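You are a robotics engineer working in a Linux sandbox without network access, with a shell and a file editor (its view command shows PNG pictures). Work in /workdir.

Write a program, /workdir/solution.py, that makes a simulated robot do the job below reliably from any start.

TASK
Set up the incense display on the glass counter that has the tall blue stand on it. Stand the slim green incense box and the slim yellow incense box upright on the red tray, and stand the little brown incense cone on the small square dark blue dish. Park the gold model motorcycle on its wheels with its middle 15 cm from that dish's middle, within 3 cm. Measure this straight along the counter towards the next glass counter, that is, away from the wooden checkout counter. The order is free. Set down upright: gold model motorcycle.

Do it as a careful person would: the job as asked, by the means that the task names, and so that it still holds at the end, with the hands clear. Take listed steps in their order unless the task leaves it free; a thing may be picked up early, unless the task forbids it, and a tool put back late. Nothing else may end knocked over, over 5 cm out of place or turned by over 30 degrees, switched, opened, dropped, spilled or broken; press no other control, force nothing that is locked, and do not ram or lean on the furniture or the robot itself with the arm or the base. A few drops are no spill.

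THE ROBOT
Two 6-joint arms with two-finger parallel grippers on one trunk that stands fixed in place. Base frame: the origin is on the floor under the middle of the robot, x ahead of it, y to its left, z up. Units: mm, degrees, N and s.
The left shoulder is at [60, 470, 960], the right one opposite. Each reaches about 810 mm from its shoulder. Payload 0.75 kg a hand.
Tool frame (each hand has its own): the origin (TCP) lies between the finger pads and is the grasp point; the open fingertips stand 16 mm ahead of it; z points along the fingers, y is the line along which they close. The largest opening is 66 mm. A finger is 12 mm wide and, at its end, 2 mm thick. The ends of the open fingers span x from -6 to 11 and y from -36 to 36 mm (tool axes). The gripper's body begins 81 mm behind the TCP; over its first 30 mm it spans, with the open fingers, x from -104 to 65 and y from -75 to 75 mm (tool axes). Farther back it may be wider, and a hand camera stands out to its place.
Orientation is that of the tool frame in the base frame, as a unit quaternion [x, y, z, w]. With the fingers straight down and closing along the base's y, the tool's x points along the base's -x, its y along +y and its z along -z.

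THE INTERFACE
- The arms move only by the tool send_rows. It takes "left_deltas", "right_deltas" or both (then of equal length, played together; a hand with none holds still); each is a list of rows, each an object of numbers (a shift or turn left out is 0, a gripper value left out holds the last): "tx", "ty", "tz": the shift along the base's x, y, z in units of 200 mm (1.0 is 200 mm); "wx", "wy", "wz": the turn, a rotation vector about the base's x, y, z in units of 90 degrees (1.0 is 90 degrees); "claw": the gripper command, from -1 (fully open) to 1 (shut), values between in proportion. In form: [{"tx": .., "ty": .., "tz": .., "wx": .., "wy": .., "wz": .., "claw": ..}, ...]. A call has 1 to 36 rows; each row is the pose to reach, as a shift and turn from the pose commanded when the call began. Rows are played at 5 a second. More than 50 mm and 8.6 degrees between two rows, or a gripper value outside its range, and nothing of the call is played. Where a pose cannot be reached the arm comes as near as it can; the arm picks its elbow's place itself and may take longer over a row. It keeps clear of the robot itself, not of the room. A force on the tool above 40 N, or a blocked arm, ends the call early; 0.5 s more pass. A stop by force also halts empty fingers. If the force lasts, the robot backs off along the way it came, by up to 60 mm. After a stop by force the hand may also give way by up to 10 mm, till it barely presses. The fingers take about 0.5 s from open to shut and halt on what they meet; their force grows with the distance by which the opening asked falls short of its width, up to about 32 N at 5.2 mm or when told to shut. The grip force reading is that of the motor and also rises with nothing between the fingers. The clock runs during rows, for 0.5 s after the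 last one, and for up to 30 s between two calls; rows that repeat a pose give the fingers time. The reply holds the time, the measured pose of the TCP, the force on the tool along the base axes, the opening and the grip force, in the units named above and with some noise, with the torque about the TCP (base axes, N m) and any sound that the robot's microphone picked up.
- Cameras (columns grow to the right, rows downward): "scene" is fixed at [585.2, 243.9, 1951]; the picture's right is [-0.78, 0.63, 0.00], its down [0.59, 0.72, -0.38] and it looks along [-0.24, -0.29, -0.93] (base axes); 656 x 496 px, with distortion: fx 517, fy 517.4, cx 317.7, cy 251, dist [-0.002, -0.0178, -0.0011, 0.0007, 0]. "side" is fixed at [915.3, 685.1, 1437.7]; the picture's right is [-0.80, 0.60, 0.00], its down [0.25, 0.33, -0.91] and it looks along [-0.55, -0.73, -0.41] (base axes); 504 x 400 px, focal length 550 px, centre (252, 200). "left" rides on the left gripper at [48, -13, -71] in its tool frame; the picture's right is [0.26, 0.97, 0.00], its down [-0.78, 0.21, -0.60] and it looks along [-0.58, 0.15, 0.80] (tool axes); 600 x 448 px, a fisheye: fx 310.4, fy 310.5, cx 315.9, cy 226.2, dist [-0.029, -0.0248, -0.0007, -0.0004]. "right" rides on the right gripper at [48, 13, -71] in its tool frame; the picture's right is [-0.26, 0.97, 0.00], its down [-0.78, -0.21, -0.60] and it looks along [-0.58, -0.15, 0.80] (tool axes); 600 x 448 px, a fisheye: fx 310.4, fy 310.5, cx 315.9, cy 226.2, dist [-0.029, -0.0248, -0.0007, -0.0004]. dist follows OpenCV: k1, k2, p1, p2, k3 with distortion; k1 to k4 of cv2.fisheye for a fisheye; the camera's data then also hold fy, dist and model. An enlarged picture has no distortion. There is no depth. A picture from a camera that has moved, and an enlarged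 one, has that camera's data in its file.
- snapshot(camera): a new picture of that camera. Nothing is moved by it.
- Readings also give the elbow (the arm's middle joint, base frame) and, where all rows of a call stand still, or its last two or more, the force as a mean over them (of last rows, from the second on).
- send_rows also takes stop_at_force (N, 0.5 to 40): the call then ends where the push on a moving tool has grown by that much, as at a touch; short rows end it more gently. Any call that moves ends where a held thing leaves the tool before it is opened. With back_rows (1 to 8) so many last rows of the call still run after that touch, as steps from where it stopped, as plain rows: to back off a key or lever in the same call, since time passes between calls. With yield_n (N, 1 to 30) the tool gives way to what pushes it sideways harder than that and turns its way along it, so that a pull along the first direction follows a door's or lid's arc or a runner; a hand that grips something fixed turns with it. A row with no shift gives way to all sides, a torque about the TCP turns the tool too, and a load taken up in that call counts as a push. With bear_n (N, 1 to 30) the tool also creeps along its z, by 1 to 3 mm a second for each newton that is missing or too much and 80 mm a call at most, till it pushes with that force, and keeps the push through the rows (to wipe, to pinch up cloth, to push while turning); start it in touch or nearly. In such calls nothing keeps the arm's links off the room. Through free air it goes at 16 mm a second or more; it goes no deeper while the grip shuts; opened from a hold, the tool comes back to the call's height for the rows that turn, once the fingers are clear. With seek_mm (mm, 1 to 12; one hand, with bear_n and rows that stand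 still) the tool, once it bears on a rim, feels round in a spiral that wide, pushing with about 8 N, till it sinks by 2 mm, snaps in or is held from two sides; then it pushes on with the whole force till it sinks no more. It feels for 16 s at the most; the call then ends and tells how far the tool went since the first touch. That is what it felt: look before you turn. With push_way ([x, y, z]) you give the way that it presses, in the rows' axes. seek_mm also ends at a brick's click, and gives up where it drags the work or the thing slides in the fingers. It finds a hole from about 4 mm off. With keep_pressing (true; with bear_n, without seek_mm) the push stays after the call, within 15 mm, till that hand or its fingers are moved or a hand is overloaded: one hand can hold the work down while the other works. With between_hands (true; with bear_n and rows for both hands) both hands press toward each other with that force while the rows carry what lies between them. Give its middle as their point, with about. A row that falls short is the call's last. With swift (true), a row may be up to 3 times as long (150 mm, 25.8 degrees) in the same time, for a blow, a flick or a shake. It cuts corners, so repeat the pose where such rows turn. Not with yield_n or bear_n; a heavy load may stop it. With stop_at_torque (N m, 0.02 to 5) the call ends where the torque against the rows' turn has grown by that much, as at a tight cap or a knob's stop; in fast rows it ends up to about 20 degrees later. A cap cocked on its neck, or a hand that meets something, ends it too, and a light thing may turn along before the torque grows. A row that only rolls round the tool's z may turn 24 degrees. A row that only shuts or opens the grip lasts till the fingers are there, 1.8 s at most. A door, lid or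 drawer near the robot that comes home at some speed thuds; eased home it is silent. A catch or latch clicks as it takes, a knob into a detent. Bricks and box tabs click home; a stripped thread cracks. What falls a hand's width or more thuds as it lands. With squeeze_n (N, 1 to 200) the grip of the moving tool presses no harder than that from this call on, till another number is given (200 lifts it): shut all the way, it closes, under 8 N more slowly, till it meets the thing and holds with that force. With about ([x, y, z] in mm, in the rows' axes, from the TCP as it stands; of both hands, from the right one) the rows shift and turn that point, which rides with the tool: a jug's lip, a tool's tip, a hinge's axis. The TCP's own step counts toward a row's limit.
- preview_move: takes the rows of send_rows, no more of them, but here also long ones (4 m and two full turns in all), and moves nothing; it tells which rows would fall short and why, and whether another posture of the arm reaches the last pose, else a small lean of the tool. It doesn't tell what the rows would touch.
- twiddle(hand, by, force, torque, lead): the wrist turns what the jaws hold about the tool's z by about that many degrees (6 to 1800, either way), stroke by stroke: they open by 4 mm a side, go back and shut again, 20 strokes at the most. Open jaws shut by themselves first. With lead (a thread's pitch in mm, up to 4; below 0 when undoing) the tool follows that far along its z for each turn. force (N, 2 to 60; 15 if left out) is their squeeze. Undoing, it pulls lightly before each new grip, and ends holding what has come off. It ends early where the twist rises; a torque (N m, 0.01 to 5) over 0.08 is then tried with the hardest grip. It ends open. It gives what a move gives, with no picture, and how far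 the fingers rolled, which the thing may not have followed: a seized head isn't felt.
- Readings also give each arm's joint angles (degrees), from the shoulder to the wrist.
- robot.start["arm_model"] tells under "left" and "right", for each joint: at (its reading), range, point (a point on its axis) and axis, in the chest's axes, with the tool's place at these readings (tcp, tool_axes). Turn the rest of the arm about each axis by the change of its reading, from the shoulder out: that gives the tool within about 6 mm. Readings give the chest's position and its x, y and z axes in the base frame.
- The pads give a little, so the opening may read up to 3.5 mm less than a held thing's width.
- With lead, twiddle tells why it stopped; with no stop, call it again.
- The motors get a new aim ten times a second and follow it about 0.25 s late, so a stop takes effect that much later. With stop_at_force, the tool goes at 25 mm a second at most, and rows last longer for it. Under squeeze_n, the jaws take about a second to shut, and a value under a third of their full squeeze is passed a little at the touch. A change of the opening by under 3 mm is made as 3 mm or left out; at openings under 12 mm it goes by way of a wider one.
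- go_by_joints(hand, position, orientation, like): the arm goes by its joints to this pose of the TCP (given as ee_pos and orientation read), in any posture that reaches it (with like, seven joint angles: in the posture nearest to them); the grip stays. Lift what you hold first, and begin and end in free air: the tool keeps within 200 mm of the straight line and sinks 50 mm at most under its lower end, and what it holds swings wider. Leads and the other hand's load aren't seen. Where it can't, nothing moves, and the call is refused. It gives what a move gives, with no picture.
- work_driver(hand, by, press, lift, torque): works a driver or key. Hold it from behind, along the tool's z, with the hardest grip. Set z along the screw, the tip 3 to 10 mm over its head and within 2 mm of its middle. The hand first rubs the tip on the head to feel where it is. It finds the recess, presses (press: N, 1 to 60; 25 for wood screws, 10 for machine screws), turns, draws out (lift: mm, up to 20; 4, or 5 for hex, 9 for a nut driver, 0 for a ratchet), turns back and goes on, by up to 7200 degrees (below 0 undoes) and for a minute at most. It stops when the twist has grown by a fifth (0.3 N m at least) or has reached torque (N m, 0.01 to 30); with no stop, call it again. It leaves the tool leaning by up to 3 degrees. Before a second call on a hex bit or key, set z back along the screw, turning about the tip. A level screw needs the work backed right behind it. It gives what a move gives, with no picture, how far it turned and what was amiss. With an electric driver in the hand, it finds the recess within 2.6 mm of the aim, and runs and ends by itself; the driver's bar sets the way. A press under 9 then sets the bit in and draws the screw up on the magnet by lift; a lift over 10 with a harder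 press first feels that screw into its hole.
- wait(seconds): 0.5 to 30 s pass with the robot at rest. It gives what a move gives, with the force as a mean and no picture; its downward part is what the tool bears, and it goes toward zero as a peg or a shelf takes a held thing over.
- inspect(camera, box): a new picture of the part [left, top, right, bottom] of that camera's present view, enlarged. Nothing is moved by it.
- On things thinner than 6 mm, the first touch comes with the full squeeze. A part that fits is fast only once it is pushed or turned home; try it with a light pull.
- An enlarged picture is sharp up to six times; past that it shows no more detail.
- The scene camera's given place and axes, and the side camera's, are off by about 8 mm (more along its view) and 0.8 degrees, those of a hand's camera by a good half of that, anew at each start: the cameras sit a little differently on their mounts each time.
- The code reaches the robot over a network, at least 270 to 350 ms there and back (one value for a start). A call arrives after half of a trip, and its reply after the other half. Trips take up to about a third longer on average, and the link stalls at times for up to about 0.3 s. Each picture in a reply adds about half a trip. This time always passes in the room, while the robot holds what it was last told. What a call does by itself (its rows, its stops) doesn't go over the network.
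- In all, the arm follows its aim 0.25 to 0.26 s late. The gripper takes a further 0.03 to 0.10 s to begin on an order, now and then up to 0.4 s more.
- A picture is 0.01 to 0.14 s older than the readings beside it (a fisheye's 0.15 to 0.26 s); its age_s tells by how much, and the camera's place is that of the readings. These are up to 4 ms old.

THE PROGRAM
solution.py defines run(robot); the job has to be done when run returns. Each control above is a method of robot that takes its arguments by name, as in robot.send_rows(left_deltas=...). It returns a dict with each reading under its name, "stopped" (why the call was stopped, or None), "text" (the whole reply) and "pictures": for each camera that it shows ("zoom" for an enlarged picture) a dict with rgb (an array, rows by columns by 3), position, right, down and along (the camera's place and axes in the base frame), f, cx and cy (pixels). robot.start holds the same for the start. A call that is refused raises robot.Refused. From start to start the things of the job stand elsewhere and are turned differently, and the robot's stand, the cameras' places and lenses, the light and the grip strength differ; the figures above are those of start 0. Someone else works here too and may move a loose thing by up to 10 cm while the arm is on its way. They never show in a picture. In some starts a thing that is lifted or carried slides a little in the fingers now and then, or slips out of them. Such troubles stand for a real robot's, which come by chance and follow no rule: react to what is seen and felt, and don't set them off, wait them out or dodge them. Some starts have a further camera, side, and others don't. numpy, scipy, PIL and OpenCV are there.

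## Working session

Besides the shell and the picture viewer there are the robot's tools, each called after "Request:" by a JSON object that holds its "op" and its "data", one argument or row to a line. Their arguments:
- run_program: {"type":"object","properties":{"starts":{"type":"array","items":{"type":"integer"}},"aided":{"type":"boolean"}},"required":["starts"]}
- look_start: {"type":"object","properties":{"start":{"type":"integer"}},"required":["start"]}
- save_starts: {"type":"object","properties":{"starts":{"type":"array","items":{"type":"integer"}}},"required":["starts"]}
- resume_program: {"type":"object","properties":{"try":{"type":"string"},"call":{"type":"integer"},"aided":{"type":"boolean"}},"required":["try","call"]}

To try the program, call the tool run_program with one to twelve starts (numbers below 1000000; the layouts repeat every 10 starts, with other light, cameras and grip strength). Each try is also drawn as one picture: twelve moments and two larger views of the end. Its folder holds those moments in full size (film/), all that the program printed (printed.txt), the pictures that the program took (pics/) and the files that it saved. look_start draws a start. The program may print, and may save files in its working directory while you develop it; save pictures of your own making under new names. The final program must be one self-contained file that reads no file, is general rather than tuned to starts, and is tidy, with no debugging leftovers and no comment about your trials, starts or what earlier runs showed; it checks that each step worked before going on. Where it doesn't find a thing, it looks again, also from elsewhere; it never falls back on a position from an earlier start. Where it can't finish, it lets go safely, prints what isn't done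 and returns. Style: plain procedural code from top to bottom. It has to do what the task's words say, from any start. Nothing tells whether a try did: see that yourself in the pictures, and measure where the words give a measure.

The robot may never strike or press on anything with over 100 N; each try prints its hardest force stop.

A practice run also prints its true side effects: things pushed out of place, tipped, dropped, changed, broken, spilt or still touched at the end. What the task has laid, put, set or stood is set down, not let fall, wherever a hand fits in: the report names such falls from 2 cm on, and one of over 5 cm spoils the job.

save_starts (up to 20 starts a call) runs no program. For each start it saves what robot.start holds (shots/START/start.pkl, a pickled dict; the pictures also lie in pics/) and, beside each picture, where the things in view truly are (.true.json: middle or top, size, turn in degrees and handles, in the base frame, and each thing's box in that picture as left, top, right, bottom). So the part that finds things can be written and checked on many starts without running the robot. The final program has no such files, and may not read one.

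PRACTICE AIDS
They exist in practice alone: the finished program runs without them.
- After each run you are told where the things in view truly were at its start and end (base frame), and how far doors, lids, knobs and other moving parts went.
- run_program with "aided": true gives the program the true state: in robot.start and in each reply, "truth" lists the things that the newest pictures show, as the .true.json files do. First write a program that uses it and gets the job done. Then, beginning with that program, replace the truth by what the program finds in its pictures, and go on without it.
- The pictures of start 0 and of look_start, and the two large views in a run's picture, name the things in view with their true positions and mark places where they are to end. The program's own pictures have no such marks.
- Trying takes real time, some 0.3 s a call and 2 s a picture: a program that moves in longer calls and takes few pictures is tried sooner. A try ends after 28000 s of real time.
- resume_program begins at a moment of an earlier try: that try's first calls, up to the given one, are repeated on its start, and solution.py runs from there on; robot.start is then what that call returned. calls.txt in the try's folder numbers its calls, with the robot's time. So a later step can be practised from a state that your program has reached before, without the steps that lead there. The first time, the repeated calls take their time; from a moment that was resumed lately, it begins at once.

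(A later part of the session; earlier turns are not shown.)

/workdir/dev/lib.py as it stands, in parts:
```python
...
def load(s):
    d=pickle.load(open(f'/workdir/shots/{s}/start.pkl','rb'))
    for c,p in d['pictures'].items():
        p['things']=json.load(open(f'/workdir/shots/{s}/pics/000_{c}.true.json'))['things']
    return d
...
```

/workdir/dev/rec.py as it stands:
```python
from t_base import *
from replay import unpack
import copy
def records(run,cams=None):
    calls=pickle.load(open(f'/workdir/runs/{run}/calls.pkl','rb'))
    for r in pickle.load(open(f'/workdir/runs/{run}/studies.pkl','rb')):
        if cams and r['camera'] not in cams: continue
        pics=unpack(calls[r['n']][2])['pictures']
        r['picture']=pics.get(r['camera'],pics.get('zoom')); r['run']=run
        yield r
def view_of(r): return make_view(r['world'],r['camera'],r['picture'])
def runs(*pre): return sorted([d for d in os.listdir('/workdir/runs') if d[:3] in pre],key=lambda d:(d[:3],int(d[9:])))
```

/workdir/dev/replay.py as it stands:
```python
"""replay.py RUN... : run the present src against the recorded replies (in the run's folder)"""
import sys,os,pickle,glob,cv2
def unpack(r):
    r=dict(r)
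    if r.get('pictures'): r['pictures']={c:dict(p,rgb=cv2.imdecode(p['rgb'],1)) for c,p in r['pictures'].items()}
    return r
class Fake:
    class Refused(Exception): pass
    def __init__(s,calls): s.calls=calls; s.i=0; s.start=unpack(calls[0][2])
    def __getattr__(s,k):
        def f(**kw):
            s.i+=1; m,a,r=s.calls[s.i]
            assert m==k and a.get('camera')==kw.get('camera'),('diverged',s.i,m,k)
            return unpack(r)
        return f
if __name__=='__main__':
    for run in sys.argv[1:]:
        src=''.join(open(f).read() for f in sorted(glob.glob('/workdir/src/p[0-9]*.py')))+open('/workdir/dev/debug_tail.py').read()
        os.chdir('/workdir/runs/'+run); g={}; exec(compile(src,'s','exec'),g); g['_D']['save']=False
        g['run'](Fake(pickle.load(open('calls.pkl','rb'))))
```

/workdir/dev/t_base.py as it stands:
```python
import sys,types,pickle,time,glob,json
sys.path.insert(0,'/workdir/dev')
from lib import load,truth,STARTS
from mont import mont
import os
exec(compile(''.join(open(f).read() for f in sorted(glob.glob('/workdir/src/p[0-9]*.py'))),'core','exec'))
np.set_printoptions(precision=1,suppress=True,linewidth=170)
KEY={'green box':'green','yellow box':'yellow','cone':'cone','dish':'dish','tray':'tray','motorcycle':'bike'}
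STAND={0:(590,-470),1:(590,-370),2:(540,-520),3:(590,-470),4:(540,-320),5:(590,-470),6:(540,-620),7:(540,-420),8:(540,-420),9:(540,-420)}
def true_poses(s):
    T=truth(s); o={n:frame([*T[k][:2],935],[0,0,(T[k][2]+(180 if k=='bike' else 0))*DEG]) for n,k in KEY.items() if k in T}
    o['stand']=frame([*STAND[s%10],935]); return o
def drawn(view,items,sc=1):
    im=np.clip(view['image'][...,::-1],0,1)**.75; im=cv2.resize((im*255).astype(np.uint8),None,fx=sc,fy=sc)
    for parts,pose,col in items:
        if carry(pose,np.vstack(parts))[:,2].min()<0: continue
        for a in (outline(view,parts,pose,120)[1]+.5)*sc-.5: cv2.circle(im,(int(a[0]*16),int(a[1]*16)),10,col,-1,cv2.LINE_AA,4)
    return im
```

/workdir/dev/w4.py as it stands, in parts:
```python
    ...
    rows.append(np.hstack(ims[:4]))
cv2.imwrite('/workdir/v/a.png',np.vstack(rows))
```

```bash
cd /workdir/dev && python3 - <<'EOF'
from rec import *
calls=pickle.load(open('/workdir/runs/011_start14/calls.pkl','rb'))
ims=[]
for i in range(143,172):
    k,a,r=calls[i]
    if r.get('pictures'):
        for c,p in unpack(r)['pictures'].items():
            im=np.ascontiguousarray(p['rgb'][...,::-1]); im=cv2.resize(im,(480,360)); cv2.putText(im,'%d %s %s'%(i,a['camera'],c),(5,18),0,.6,(0,0,255),2); ims.append(im)
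ims=ims[:4]+ims[-8:]
cv2.imwrite('/workdir/v/a.png',np.vstack([np.hstack(ims[i:i+4]) for i in range(0,12,4)]))
EOF
```

```text
(no output)
```

View /workdir/v/a.png

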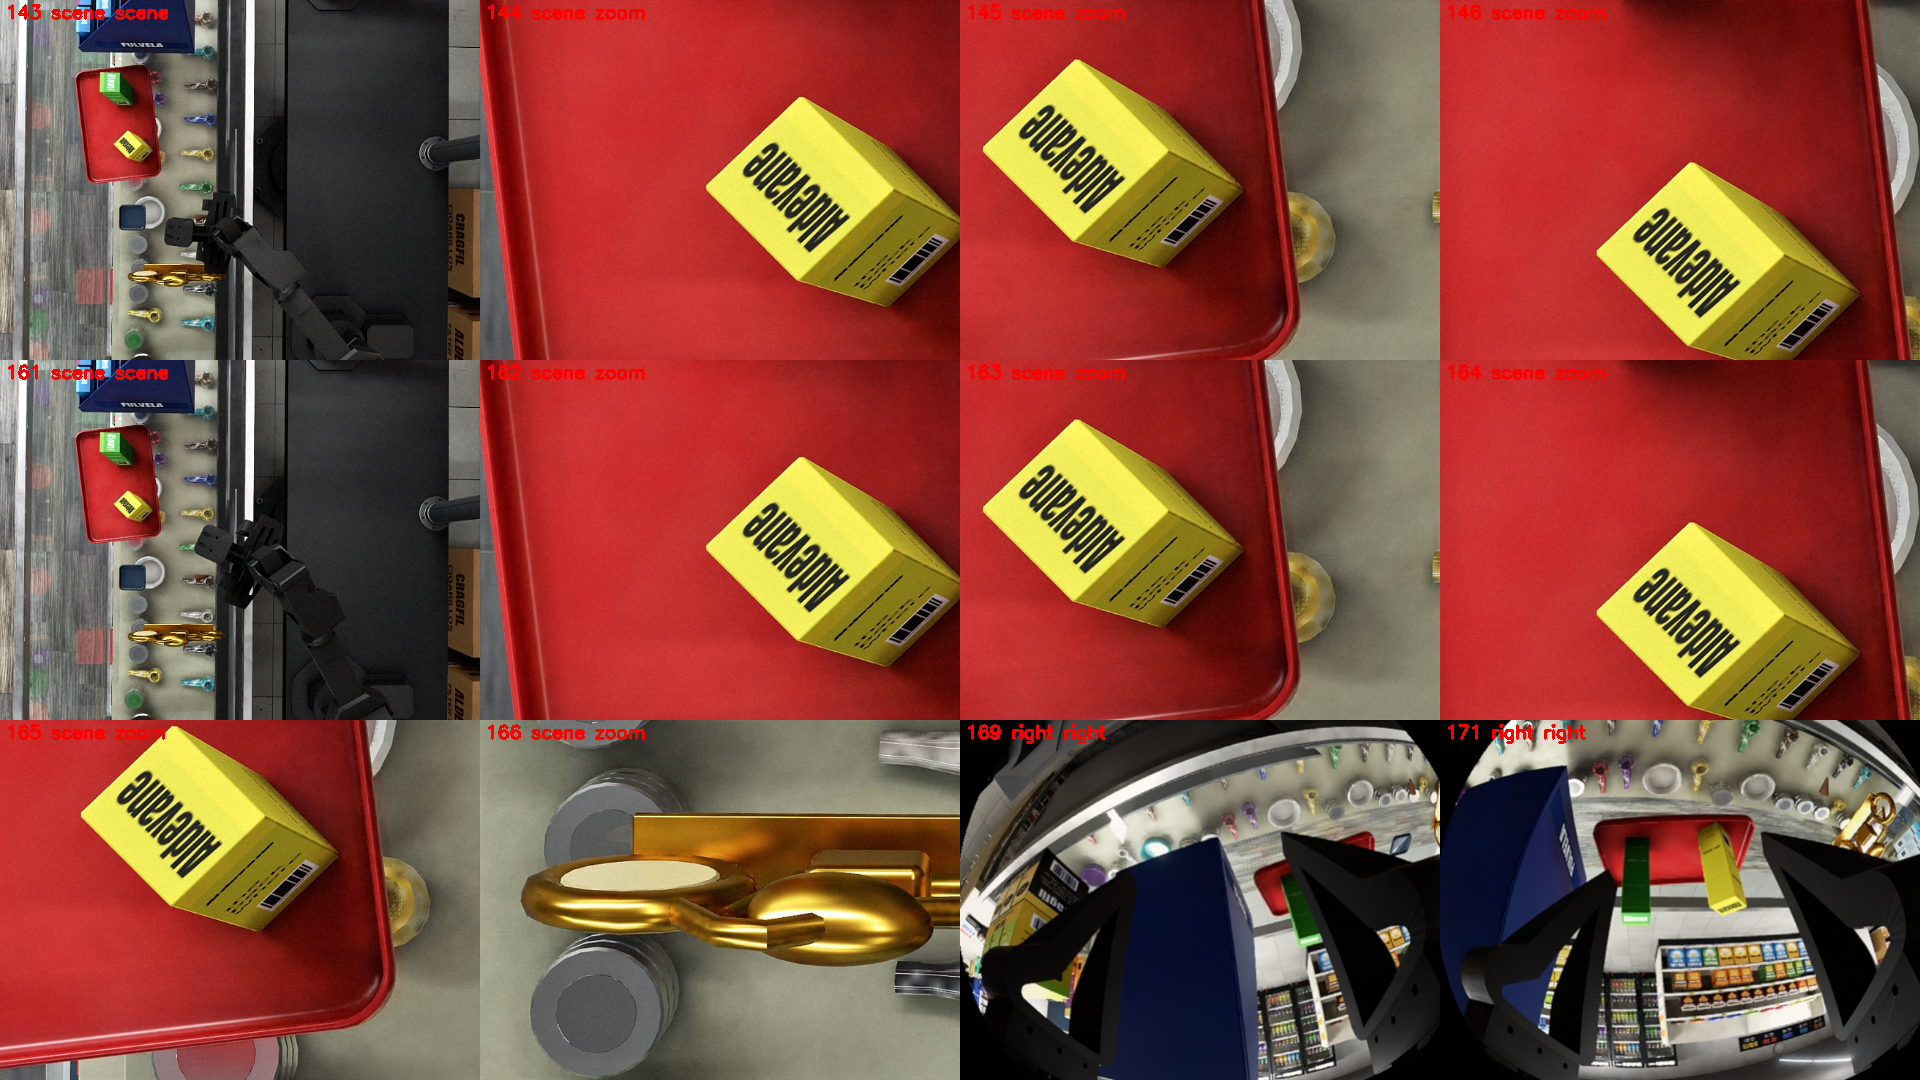

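```bash
cd /workdir && ls && wc -l src/* && cat src/p1_geometry.py src/p2*.py
```

```text
build.sh
dev
pics
runs
shots
solution.py
src
src_v1
src_v2
start0
v
  216 src/p1_geometry.py
  149 src/p2_filter.py
  226 src/p3_vision.py
  272 src/p4_looking.py
  245 src/p5_planning.py
   95 src/p6_moving.py
  221 src/p7_job.py
 1424 total
"""Set up the incense display: both boxes on the tray, the cone on the dish, the motorcycle beside it.

Things are found by fitting their outlines to the pictures. One Kalman filter holds their poses
together with the errors of the cameras and of the arms, so every look also calibrates the robot.
Lengths are in mm and angles in radians; poses are 4 x 4 matrices.
"""
import itertools
from collections import namedtuple

import cv2
import numpy as np
from scipy.spatial.transform import Rotation

DEG = np.pi / 180
GLASS = 935.0                       # height of the counter's top
FLOOR = 4.0                         # thickness of the floor of the tray and of the dish
PARKING = np.array([0.0, 150.0])    # from the dish towards the next counter, on the robot's left
HANDS = ("left", "right")
BOXES = ("green box", "yellow box")
LOOSE = BOXES + ("cone", "motorcycle")
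WANTED = ("tray", "dish") + LOOSE
THINGS = ("stand",) + WANTED


# ---------------------------------------------------------------- poses

def unit(v):
    return v / (np.linalg.norm(v, axis=-1, keepdims=True) + 1e-12)


def wrap(angle):
    return (angle + np.pi) % (2 * np.pi) - np.pi


def frame(position=(0, 0, 0), turn=(0, 0, 0)):
    """Poses from positions and rotation vectors."""
    position, turn = np.broadcast_arrays(np.asarray(position, float), np.asarray(turn, float))
    pose = np.zeros(position.shape[:-1] + (4, 4))
    pose[..., :3, :3] = Rotation.from_rotvec(turn.reshape(-1, 3).copy()).as_matrix().reshape(position.shape + (3,))
    pose[..., :3, 3] = position
    pose[..., 3, 3] = 1
    return pose


def spin(axis, angle):
    """Turns about the x (0), y (1) or z (2) axis."""
    pose = np.zeros(np.shape(angle) + (4, 4)) + np.eye(4)
    i, j = (axis + 1) % 3, (axis + 2) % 3
    pose[..., i, i] = pose[..., j, j] = np.cos(angle)
    pose[..., j, i] = np.sin(angle)
    pose[..., i, j] = -np.sin(angle)
    return pose


def invert(pose):
    return np.linalg.inv(pose)


def nudge(pose, step):
    """Shift a pose by step[:3] and turn it about its origin by step[3:], in its parent's axes."""
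    moved = frame(turn=step[..., 3:]) @ pose
    moved[..., :3, 3] = pose[..., :3, 3] + step[..., :3]
    return moved


def step_between(start, end):
    """The step that nudges start to end."""
    turn = end[..., :3, :3] @ np.swapaxes(start[..., :3, :3], -1, -2)
    shift = end[..., :3, 3] - start[..., :3, 3]
    return np.concatenate([shift, Rotation.from_matrix(turn.reshape(-1, 3, 3)).as_rotvec().reshape(shift.shape)], -1)


def carry(pose, points):
    return points @ np.swapaxes(pose[..., :3, :3], -1, -2) + pose[..., None, :3, 3]


def tool_pose(position, heading, tilt):
    """Fingers leaning from straight down towards the heading, closing horizontally."""
    return frame(position) @ spin(2, heading) @ spin(1, np.pi - np.asarray(tilt))


# ---------------------------------------------------------------- shapes

def block(xs, ys, zs):
    return np.array(list(itertools.product(xs, ys, zs)), float)


def rim(half_x, half_y, radius, z):
    """A level rectangle with round corners."""
    a = (np.arange(24) + 0.5) * 15 * DEG
    return np.c_[np.sign(np.cos(a)) * (half_x - radius) + radius * np.cos(a),
                 np.sign(np.sin(a)) * (half_y - radius) + radius * np.sin(a), np.full(24, z)]


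def ellipsoid(centre, radii, ring=0.0):
    """An ellipsoid; with ring, the hull of a wheel of that radius with such a tyre."""
    a, b = np.mgrid[0:360:15, -90:91:30].reshape(2, -1) * DEG
    return centre + np.c_[(ring + radii[0] * np.cos(b)) * np.cos(a), radii[1] * np.sin(b),
                          (ring + radii[2] * np.cos(b)) * np.sin(a)]


def outset(profile, half_y):
    """A flat part from its corners (x, z)."""
    return np.array([(x, y, z) for x, z in profile for y in (-half_y, half_y)], float)


BOX = [block((-19.6, 19.6), (-19.6, 19.6), (0, 140))]
SHAPE = {   # convex parts, with the origin under the middle of the foot
    "stand": [outset([(-130, 0), (130, 0), (130, 30), (-81, 350), (-130, 350)], 100)],
    "tray": [np.r_[rim(130.3, 85.3, 21.5, 17.2), rim(126.5, 81.5, 18, 0)]],
    "dish": [np.r_[rim(29.7, 29.7, 10.5, 8), rim(28, 28, 9, 0)]],
    "green box": BOX,
    "yellow box": BOX,
    "cone": [np.r_[rim(8.6, 8.6, 8.6, 0), rim(1.6, 1.6, 1.6, 30.5)]],
    "motorcycle": [block((-79.5, 79.5), (-18.6, 18.6), (0, 3.3)),
                   ellipsoid([-75.2, 0, 34.6], [7, 5.8, 7], 24.6), ellipsoid([71.2, 0, 40], [7, 5.5, 7], 30.8),
                   ellipsoid([1, 0, 81.6], [32, 14, 13]),
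                   outset([(-75, 3), (71, 3), (59, 67), (35, 107), (12, 106), (-55, 66), (-75, 50)], 3)],
}
SYMMETRY = {"stand": 1, "tray": 2, "dish": 4, "green box": 4, "yellow box": 4, "cone": 24, "motorcycle": 1}
RESTS = {name: [np.eye(4)] for name in THINGS}
DETAIL = {"stand": 12, "tray": 12, "dish": 6, "green box": 6, "yellow box": 6, "cone": 2.5, "motorcycle": 4,
          "fingers": 1}             # how far a first guess of the outline may be off
SURE = {"tray": 0.6, "dish": 0.75, "green box": 0.63, "yellow box": 0.63, "cone": 0.75, "motorcycle": 0.55}
COLOUR = {  # hue and its tolerance in degrees, least saturation, least brightness
    "stand": (226, 14, 0.45, 0.05),
    "tray": (358, 11, 0.40, 0.15),
    "dish": (214, 14, 0.25, 0.04),
    "green box": (112, 30, 0.20, 0.08),
    "yellow box": (55, 12, 0.28, 0.15),
    "cone": (18, 8, 0.33, 0.06),
    "motorcycle": (37, 15, 0.52, 0.06),
}
FINGER_TIP = np.array([[9.6, 0.15, 15.1], [-0.25, -0.25, 14.2], [17.1, 16.1, -22], [-13.1, 3.2, -22]])
FINGER_ROOT = np.r_[block((-14, 18), (1, 18), [-18]), block((-24, 24), (4, 42), (-36, -66))]


def finger_parts(part, opening):
    return [(part + [0, opening / 2, 0]) * [1, side, 1] for side in (1, -1)]


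def bounds(name):
    points = np.vstack(SHAPE[name])
    return points.min(0), points.max(0)


def corners_of(name, pose):
    return carry(pose, block(*zip(*bounds(name))))


def lowest(name, pose):
    return carry(pose, np.vstack(SHAPE[name]))[..., 2].min(-1)


def nearest_twin(name, pose, like):
    """Of the poses in which a symmetric thing looks the same, the one turned most like another."""
    twins = pose @ spin(2, np.arange(SYMMETRY[name]) * 2 * np.pi / SYMMETRY[name])
    return twins[(twins[:, :3, :3] * like[:3, :3]).sum((1, 2)).argmax()]


def middle(name, pose):
    return carry(pose, np.mean(bounds(name), axis=0)[None])[..., 0, :]


# ---------------------------------------------------------------- the arms

SHOULDER = {"left": np.array([60.0, 470.0, 960.0]), "right": np.array([60.0, -470.0, 960.0])}
UPPER_ARM, FOREARM, HAND_LENGTH = np.array([59.55, 0.0, 300.0]), 300.0, 200.0
JOINT_RANGE = np.array([[-170, -95, 22, -165, 12, -168], [170, 65, 165, 165, 120, 168]]) * DEG


def forward(base, q):
    """The poses of the elbow and of the tool at joint angles q."""
    q = np.moveaxis(q, -1, 0)
    elbow = base @ spin(2, q[0]) @ spin(1, q[1]) @ frame(UPPER_ARM) @ spin(1, q[2])
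    wrist = elbow @ frame((0, 0, FOREARM)) @ spin(2, q[3]) @ spin(1, q[4]) @ spin(2, q[5])
    return elbow, wrist @ frame((0, 0, HAND_LENGTH))


def inverse(hand, pose):
    """The joint angles, elbow up, at which the motors read this pose of the tool."""
    wrist = pose[..., :3, 3] - HAND_LENGTH * pose[..., :3, 2] - SHOULDER[hand]
    upper, span = np.linalg.norm(UPPER_ARM), np.linalg.norm(wrist, axis=-1)
    swing = np.arctan2(wrist[..., 1], wrist[..., 0])
    slope = np.arccos(wrist[..., 2] / span)
    lift = slope - np.arccos(np.clip((upper ** 2 + span ** 2 - FOREARM ** 2) / (2 * upper * span), -1, 1))
    drop = slope + np.arccos(np.clip((FOREARM ** 2 + span ** 2 - upper ** 2) / (2 * FOREARM * span), -1, 1))
    lift = lift - np.arctan2(UPPER_ARM[0], UPPER_ARM[2])
    rest = spin(1, -drop) @ spin(2, -swing) @ pose
    return np.stack([swing, lift, drop - lift, np.arctan2(rest[..., 1, 2], rest[..., 0, 2]),
                     np.arccos(np.clip(rest[..., 2, 2], -1, 1)), np.arctan2(rest[..., 2, 1], -rest[..., 2, 0])], -1)


def levers(q):
    """How far the upper arm, the forearm and the hand reach out horizontally."""
    pitch = np.cumsum(q[..., [1, 2, 4]], -1) + [np.arctan2(UPPER_ARM[0], UPPER_ARM[2]), 0, 0]
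    return np.moveaxis(np.sin(pitch) * [np.linalg.norm(UPPER_ARM), FOREARM, HAND_LENGTH], -1, 0)


FINGER_SPHERES = np.array([[4.7, 1.5, 11, 5.5], [3.5, 4, -2, 9], [2, 10, -20, 15], [0, 20, -48, 24]])
HAND_SPHERES = np.r_[np.c_[block((-89, -55, -20, 15, 50), (-60, -30, 0, 30, 60), [-96]), np.full(25, 15)],
                     np.c_[block((-65, -10, 30), (-40, 40), [-130]), np.full(6, 35)],
                     [[55, -11, -81, 22], [55, 11, -81, 22], [0, 0, -165, 45]]]


def arm_spheres(hand, elbow, tool, opening):
    """Centres and radii of spheres that cover an arm, those of the fingers first."""
    spheres = np.vstack([np.c_[part, FINGER_SPHERES[:, 3]] for part in finger_parts(FINGER_SPHERES[:, :3], opening)]
                        + [HAND_SPHERES])
    joint, wrist = elbow[..., None, :3, 3], carry(tool, np.array([[0, 0, -HAND_LENGTH]]))
    forearm = joint + np.linspace(0, 1, 7)[:, None] * (wrist - joint)
    upper_arm = joint + np.linspace(0.2, 0.8, 4)[:, None] * (SHOULDER[hand] - joint)
    return (np.concatenate([carry(tool, spheres[:, :3]), forearm, upper_arm], -2),
            np.r_[spheres[:, 3], 60, 55, 48, 48, 45, 42, 42, 55, 55, 55, 55])


# ---------------------------------------------------------------- what is known, and how well

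def spread(shift, turn):
    """Six standard deviations from shifts in mm and turns in degrees."""
    return np.r_[np.broadcast_to(shift, 3), np.broadcast_to(turn, 3) * DEG]


PRIOR = {"scene": spread(9, 0.7), "side": spread(9, 0.7)}
PRIOR.update({name: spread(0, 0) for name in THINGS})
for _hand in HANDS:
    PRIOR[_hand + " joints"] = np.array([0.8, 0.8, 1.0, 2.5, 2.5, 2.5]) * DEG
    PRIOR[_hand + " sag"] = np.array([0.5, 0.5, 0.5]) * DEG
    PRIOR[_hand + " base"] = spread(4, 0.5)
    PRIOR[_hand + " tool"] = spread(1, 0.3)
    PRIOR[_hand + " mount"] = spread(4.5, 0.45)
SLOT = {key: slice(end - len(PRIOR[key]), end)
        for key, end in zip(PRIOR, np.cumsum([len(v) for v in PRIOR.values()]))}
FOUND = spread((60, 60, 0.3), (0.15, 0.15, 30))     # a thing that may stand anywhere near
SET_DOWN = spread((4, 4, 0.3), (0.15, 0.15, 4))     # a thing that was let go here
IN_HAND = spread((6, 0.8, 6), (1.5, 8, 1.5))        # a thing that may have slid between the pads


def camera_frame(picture):
    u, _, vt = np.linalg.svd(np.array([picture["right"], picture["down"], picture["along"]], float).T)
    pose = frame(picture["position"])
    pose[:3, :3] = u @ vt
    return pose


def tool_reading(reply, hand):
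    return frame(reply[hand + "_ee_pos"], Rotation.from_quat(reply[hand + "_orientation"]).as_rotvec())


def white_balance(rgb):
    """Channel gains that make the picture's near greys grey."""
    pixels = rgb[::3, ::3].reshape(-1, 3).astype(float)
    pixels = pixels[(pixels.max(1) < 240) & (pixels.min(1) > 30)]
    gains = np.ones(3)
    for tint in (0.35, 0.25, 0.15, 0.1):
        grey = pixels[np.ptp(pixels * gains, axis=1) < tint * (pixels * gains).max(1)]
        if len(grey):
            gains = grey.mean() / grey.mean(0)
    return gains


def new_world(robot):
    start = robot.start
    deviation = np.concatenate(list(PRIOR.values()))
    world = {
        "robot": robot, "error": np.zeros(len(deviation)), "covariance": np.diag(deviation ** 2),
        "pose": {}, "holder": {}, "last seen": {}, "left end": -np.inf, "joints": {}, "opening": {},
        "slack": {hand: np.zeros(6) for hand in HANDS},
        "gains": {camera: white_balance(picture["rgb"]) for camera, picture in start["pictures"].items()},
        "mount": {hand: invert(tool_reading(start, hand)) @ camera_frame(start["pictures"][hand]) for hand in HANDS},
    }
    note_readings(world, start)
    return world


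def doubt(world, key, deviation):
    """Allow for a change of that size."""
    world["covariance"][SLOT[key], SLOT[key]] += np.diag(deviation ** 2)


def note_joints(world, hand, q):
    """Take new joint readings; the farther the arm has gone, the less its last calibration holds."""
    travel = np.linalg.norm(q - world["joints"].get(hand, q))
    doubt(world, hand + " tool", spread(1.3, 0.3) * np.sqrt(travel))
    world["joints"][hand] = q


def note_readings(world, reply):
    for hand in HANDS:
        note_joints(world, hand, inverse(hand, tool_reading(reply, hand)))
        world["opening"][hand] = reply[hand + "_grip_width"]


def true_links(world, hand, q=None, error=None):
    """Where elbow and tool truly are at the joint readings q."""
    q = world["joints"][hand] if q is None else q
    error = world["error"] if error is None else error
    base, sag, drift = (error[..., SLOT[hand + part]] for part in (" base", " sag", " tool"))
    upper, fore, tool = levers(q)
    q = q + error[..., SLOT[hand + " joints"]]
    q[..., [1, 2, 4]] += sag * np.stack([(upper + fore - 400) / 300, (fore - 280) / 300, (tool - 100) / 200], -1)
    elbow, tool = forward(frame(SHOULDER[hand] + base[..., :3], base[..., 3:]), q)
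    return elbow, tool @ frame(drift[..., :3], drift[..., 3:])


def true_tool(world, hand, q=None, error=None):
    return true_links(world, hand, q, error)[1]


def joints_for(world, hand, pose, rounds=3):
    """The joint readings at which the tool truly has this pose."""
    aim = pose
    for _ in range(rounds):
        q = inverse(hand, aim)
        aim = forward(frame(SHOULDER[hand]), q)[1] @ invert(true_tool(world, hand, q)) @ pose
    return inverse(hand, aim)


def camera_pose(world, view, error=None):
    error = world["error"] if error is None else error
    camera = view["camera"]
    if camera in HANDS:
        mount = nudge(world["mount"][camera], error[..., SLOT[camera + " mount"]])
        return true_tool(world, camera, view["joints"], error) @ mount
    return nudge(view["given"], error[..., SLOT[camera]])


def pose_of(world, name, error=None):
    error = world["error"] if error is None else error
    pose = nudge(world["pose"][name], error[..., SLOT[name]])
    hand = world["holder"].get(name)
    return true_tool(world, hand, error=error) @ pose if hand else pose


def set_pose(world, name, pose, deviation, holder=None):
    """Begin anew with a thing at this pose, standing or in a hand."""
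    slot = SLOT[name]
    world["error"][slot] = world["covariance"][slot] = world["covariance"][:, slot] = 0
    world["covariance"][slot, slot] = np.diag(deviation ** 2)
    world["pose"][name] = invert(true_tool(world, holder)) @ pose if holder else pose
    world["holder"][name] = holder


def expectation(world, view, locate):
    """The pose that locate(error) has in a camera's frame, and its derivative by the errors."""
    errors = world["error"] + 1e-5 * np.eye(len(world["error"]) + 1, len(world["error"]))
    poses = invert(camera_pose(world, view, errors)) @ locate(errors)
    return poses[-1], step_between(poses[-1], poses[:-1]).T / 1e-5


def learn(world, view, locate, seen, noise, gate=40):
    """Kalman update with a pose seen in a camera's frame; refused if it is too unlikely."""
    expected, slope = expectation(world, view, locate)
    surprise = step_between(expected, seen[0]) + seen[1]
    covariance = world["covariance"]
    weight = np.linalg.inv(slope @ covariance @ slope.T + noise)
    if surprise @ weight @ surprise > gate:
        return False
    gain = covariance @ slope.T @ weight
    keep = np.eye(len(covariance)) - gain @ slope
    world["error"] = world["error"] + gain @ surprise
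    world["covariance"] = keep @ covariance @ keep.T + gain @ noise @ gain.T
    return True
```

```bash
cd /workdir && cat src/p3*.py
```

```text
# ---------------------------------------------------------------- pictures

def lens(view, points):
    """Directions in the camera's frame as distorted image coordinates of focal length 1."""
    x, y, z = np.moveaxis(points, -1, 0)
    k = view.get("dist")
    if view.get("model") == "fisheye":
        r = np.hypot(x, y) + 1e-9
        angle = np.minimum(np.arctan2(r, z), 1.4)
        scale = angle * np.polyval([*k[3::-1], 1], angle ** 2) / r
        return np.stack([x * scale, y * scale], -1)
    a, b = x / np.maximum(z, 1e-3), y / np.maximum(z, 1e-3)
    if k is not None:
        r2 = np.minimum(a * a + b * b, 1.5)
        scale = np.polyval([k[4], k[1], k[0], 1], r2) + 2 * np.clip(k[2] * b + k[3] * a, -0.1, 0.1)
        a, b = a * scale + k[3] * r2, b * scale + k[2] * r2
    return np.stack([a, b], -1)


def project(view, points):
    return np.clip(lens(view, points) * view["focal"] + view["centre"], -1e4, 1e4)


def rays(view, pixels):
    """Unit directions in the camera's frame through these pixels."""
    wanted = (pixels - view["centre"]) / view["focal"]
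    guess = wanted
    for _ in range(10):
        r = np.linalg.norm(guess, axis=-1, keepdims=True) + 1e-9
        angle = np.minimum(r, 1.4) if view.get("model") == "fisheye" else np.arctan(r)
        direction = np.concatenate([guess / r * np.sin(angle), np.cos(angle)], -1)
        guess = guess + wanted - lens(view, direction)
    return direction


def sample(image, pixels):
    pixels = pixels.astype(np.float32)
    return cv2.remap(image, pixels[..., 0], pixels[..., 1], cv2.INTER_LINEAR, borderMode=cv2.BORDER_REPLICATE)


def solid(mask):
    """A colour mask without the holes that print and highlights leave."""
    mask = cv2.morphologyEx(mask.astype(np.uint8), cv2.MORPH_CLOSE, np.ones((3, 3), np.uint8))
    contours = cv2.findContours(mask, cv2.RETR_EXTERNAL, cv2.CHAIN_APPROX_SIMPLE)[0]
    return cv2.drawContours(mask, contours, -1, 1, -1).astype(np.float32)


def make_view(world, camera, picture):
    """A picture with its lens, its colour masks and the joint readings at which it was taken."""
    view = {key: picture[key] for key in ("dist", "model") if key in picture}
    image = cv2.GaussianBlur((picture["rgb"] * world["gains"][camera] / 255).astype(np.float32), (0, 0), 0.7)
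    hue, saturation, value = cv2.split(cv2.cvtColor(image, cv2.COLOR_RGB2HSV))
    mask = {}
    for name, (own_hue, tolerance, least_saturation, least_value) in COLOUR.items():
        if name == held_by(world, camera):      # it is shaded by the hand and tinted by what is under it
            tolerance, least_value = tolerance + 8, least_value / 3
        near = abs((hue - own_hue + 180) % 360 - 180) < tolerance
        mask[name] = solid(near & (saturation > least_saturation) & (value > least_value))
    view.update(camera=camera, image=image, mask=mask, given=camera_frame(picture),
                focal=np.array([picture["f"], picture.get("fy", picture["f"])]),
                centre=np.array([picture["cx"], picture["cy"]]))
    if camera in HANDS:
        view["joints"] = inverse(camera, view["given"] @ invert(world["mount"][camera]))
    return view


def take(world, camera, around=None, reach=None):
    """A new view from a camera, enlarged to the given reach around a point if there is one."""
    robot = world["robot"]
    if around is None:
        view = make_view(world, camera, robot.snapshot(camera=camera)["pictures"][camera])
        if camera in HANDS:
            note_joints(world, camera, view["joints"])
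        return view
    whole = make_view(world, camera, robot.start["pictures"][camera])
    point = carry(invert(camera_pose(world, whole)), around[None])[0]
    size = np.array(whole["image"].shape[1::-1])
    half = np.minimum(size / size[1] * reach * whole["focal"] / np.linalg.norm(point), size / 2)
    centre = np.clip(project(whole, point), half, size - half)
    box = [int(v) for v in (*(centre - half), *(centre + half))]
    return make_view(world, camera, robot.inspect(camera=camera, box=box)["pictures"]["zoom"])


# ---------------------------------------------------------------- outlines (in the camera's frame)

def silhouette(points):
    """The corners of a convex part's outline in their order, and the outward normals of its sides."""
    axis = unit(unit(points).mean(0))
    across = unit(np.cross(axis, [0.6, 0.8, 0.01]))
    flat = points @ np.c_[across, np.cross(axis, across)] / np.maximum(points @ axis, 1.0)[:, None]
    corners = points[cv2.convexHull(1000 * flat.astype(np.float32), returnPoints=False).ravel()]
    normals = unit(np.cross(corners, np.roll(corners, -1, 0)))
    return corners, normals * -np.sign((normals @ axis).sum())


def along_outline(corners, count):
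    """Points evenly spread round an outline, and the sides that they lie on."""
    following = np.roll(corners, -1, 0)
    ends = np.r_[0, np.cumsum(np.linalg.norm(unit(following) - unit(corners), axis=1))]
    place = np.interp((np.arange(count) + 0.5) / count * ends[-1], ends, np.arange(len(ends)))
    side = np.minimum(place.astype(int), len(corners) - 1)
    near, far = (np.linalg.norm(c[side], axis=1) for c in (corners, following))
    share = (place - side) * near / ((place - side) * near + (1 - place + side) * far)
    return corners[side] + share[:, None] * (following - corners)[side], side


def outline(view, parts, pose, count=80):
    """Points on the outline of several convex parts, their pixels and the outward directions there."""
    shapes = [silhouette(carry(pose, part)) for part in parts]
    lengths = [np.linalg.norm(unit(corners) - np.roll(unit(corners), 1, 0), axis=1).sum() for corners, _ in shapes]
    points, normals = [], []
    for (corners, sides), length in zip(shapes, lengths):
        own, side = along_outline(corners, int(count * length / max(lengths)) + 1)
        free = np.ones(len(own), bool)
        for other in shapes:
            if other[0] is not corners:
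                free &= (own @ other[1].T).max(1) > 1.5
        points.append(own[free])
        normals.append(sides[side][free])
    points, normals = np.vstack(points), np.vstack(normals)
    pixels = project(view, points)
    tangent = unit(project(view, points + 0.1 * np.cross(normals, unit(points))) - pixels)
    return points, pixels, tangent[:, ::-1] * [-1, 1]


def paint(view, image, parts, pose, margin):
    for part in parts:
        points = carry(pose, part)
        if points[:, 2].max() > 0:
            polygon = project(view, along_outline(silhouette(points)[0], 60)[0]).round().astype(np.int32)
            cv2.fillPoly(image, [polygon], 1)
            cv2.polylines(image, [polygon], True, 1, 2 * margin + 1)


def hidden(world, view, name=None):
    """The pixels in which a thing can't be seen; with no name, those that don't show the room."""
    eye = invert(camera_pose(world, view))
    image = np.ones(view["image"].shape[:2], np.float32)
    image[4:-4, 4:-4] = 0
    camera = view["camera"]
    if view.get("model") == "fisheye":
        rows, columns = np.indices(image.shape)
        image[np.hypot(columns - view["centre"][0], rows - view["centre"][1]) > 0.98 * view["focal"][0]] = 1
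    for hand in HANDS:
        tool, opening = eye @ true_tool(world, hand, view.get("joints") if hand == camera else None), world["opening"][hand]
        if hand == camera:
            paint(view, image, finger_parts(FINGER_ROOT, opening), tool, 6)
            if name != "fingers":
                paint(view, image, finger_parts(FINGER_TIP, opening), tool, 4)
        elif camera not in HANDS:
            centres, radii = arm_spheres(hand, *true_links(world, hand), opening)
            centres = carry(eye, centres)
            for centre, pixel, radius in zip(centres, project(view, centres), radii):
                if centre[2] > 100:
                    cv2.circle(image, tuple(int(v) for v in pixel), int(radius * view["focal"][0] / centre[2]), 1, -1)
    if name != "fingers":
        distance = {other: np.linalg.norm(middle(other, eye @ pose_of(world, other))) for other in world["pose"]}
        for other in distance:
            in_front = name in (None, "tray", "dish") or distance[other] < distance.get(name, 0)
            if other != name and in_front and (other in LOOSE or name is None and other != "stand"):
                paint(view, image, SHAPE[other], eye @ pose_of(world, other), 3)
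    return image


def best_shift(view, name, parts, pose, covered, reach):
    """Slide an outline over the picture by up to reach pixels: how well it fits at best, and where."""
    points, pixels, outward = outline(view, parts, pose, 48)
    depth = max(1.5, DETAIL[name] * view["focal"][0] / np.linalg.norm(points, axis=1).mean())
    steps = int(np.clip(reach / (0.6 * depth), 1, 20))
    shifts = np.mgrid[-steps:steps + 1, -steps:steps + 1].reshape(2, -1).T * reach / steps
    tried = pixels + shifts[:, None]
    contrast = sum(np.clip(sample(view["mask"][name], tried - d * outward)
                           - sample(view["mask"][name], tried + d * outward), -1, 1) for d in (depth, depth / 2)) / 2
    visible = 1 - sample(covered, tried)
    score = (contrast * visible).sum(1) / (0.7 * visible.sum(1) + 0.3 * len(pixels))
    score -= 0.02 * np.linalg.norm(shifts, axis=1) / reach
    return score.max(), shifts[score.argmax()]


def find_edges(view, name, pixels, outward, reach):
    """Where the thing's colour ends along each outward direction, and whether it does."""
    offsets = np.arange(-reach - 3, reach + 4)
    profile = sample(view["mask"][name], pixels[:, None] + offsets[:, None] * outward[:, None])
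    drop = np.lib.stride_tricks.sliding_window_view(profile, 7, axis=1) @ np.array([1, 1, 1, 0, -1, -1, -1]) / 3
    best = (drop - 0.2 * abs(offsets[3:-3]) / reach).argmax(1)
    edges = pixels + (best - reach)[:, None] * outward
    colours = sample(view["image"], edges[:, None] + np.linspace(-3, 3, 25)[:, None] * outward[:, None])
    inner, outer = colours[:, :3].mean(1, keepdims=True), colours[:, -3:].mean(1, keepdims=True)
    share = ((colours - outer) * (inner - outer)).sum(2) / (((inner - outer) ** 2).sum(2) + 1e-9)
    edges = edges + (np.clip(share, 0, 1).mean(1, keepdims=True) - 0.5) * 6.25 * outward
    return edges, drop[np.arange(len(best)), best] > 0.6


def fit_outline(view, name, parts, guess, freedom, covered, roughness=1.0):
    """Fit a pose to the edges, with freedom as the covariance of the guess.

    Gives the pose, the step and covariance that the edges alone would ask for, the share of the
    visible outline that lies on an edge and the share of the outline that is visible.
    """
    pose, stiffness = guess, np.linalg.inv(freedom)
    detail = roughness * DETAIL[name] * view["focal"][0] / np.linalg.norm(carry(guess, np.vstack(parts).mean(0)[None]))
    for reach in np.ceil(np.clip(detail * np.array([2, 1.4, 1, 0.6, 0.4, 0.2, 0.2]), 3, 40)).astype(int):
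        points, pixels, outward = outline(view, parts, pose)
        edges, found = find_edges(view, name, pixels, outward, reach)
        visible = sample(covered, pixels[None])[0] < 0.5
        found &= visible & (sample(covered, edges[None])[0] < 0.5)
        ray = rays(view, edges)
        normal = unit(np.cross(rays(view, edges + outward[:, ::-1] * [-1, 1]), ray))
        pixel_size = np.linalg.norm(points, axis=1) / view["focal"][0]
        noise = np.hypot(0.5 * pixel_size, 0.9 if name in ("motorcycle", "stand") else 0.3)
        miss = (normal * points).sum(1) / noise
        slope = np.c_[normal, np.cross(points - pose[:3, 3], normal)] / noise[:, None]
        step, scale = np.zeros(6), np.maximum(2.0, (reach - 3) * pixel_size / noise / 2)
        for _ in range(4):
            weight = 0.3 * found / (1 + ((miss + slope @ step) / scale) ** 2) ** 2
            step = -np.linalg.solve(slope.T * weight @ slope + stiffness,
                                    slope.T * weight @ miss + stiffness @ step_between(guess, pose))
        pose = nudge(pose, step)
    miss = miss + slope @ step
    slope = np.c_[slope, np.ones(len(slope))]       # blur may swell or shrink the whole outline
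    covariance = np.linalg.inv(slope.T * weight @ slope + np.diag(np.r_[spread(300, 60), 0.6] ** -2))
    wish = -covariance @ (slope.T * weight @ miss)
    return {"pose": pose, "wish": wish[:6], "noise": covariance[:6, :6], "visible": visible.mean(),
            "match": (found & (abs(miss) < 3)).sum() / max(visible.sum(), 12)}
```

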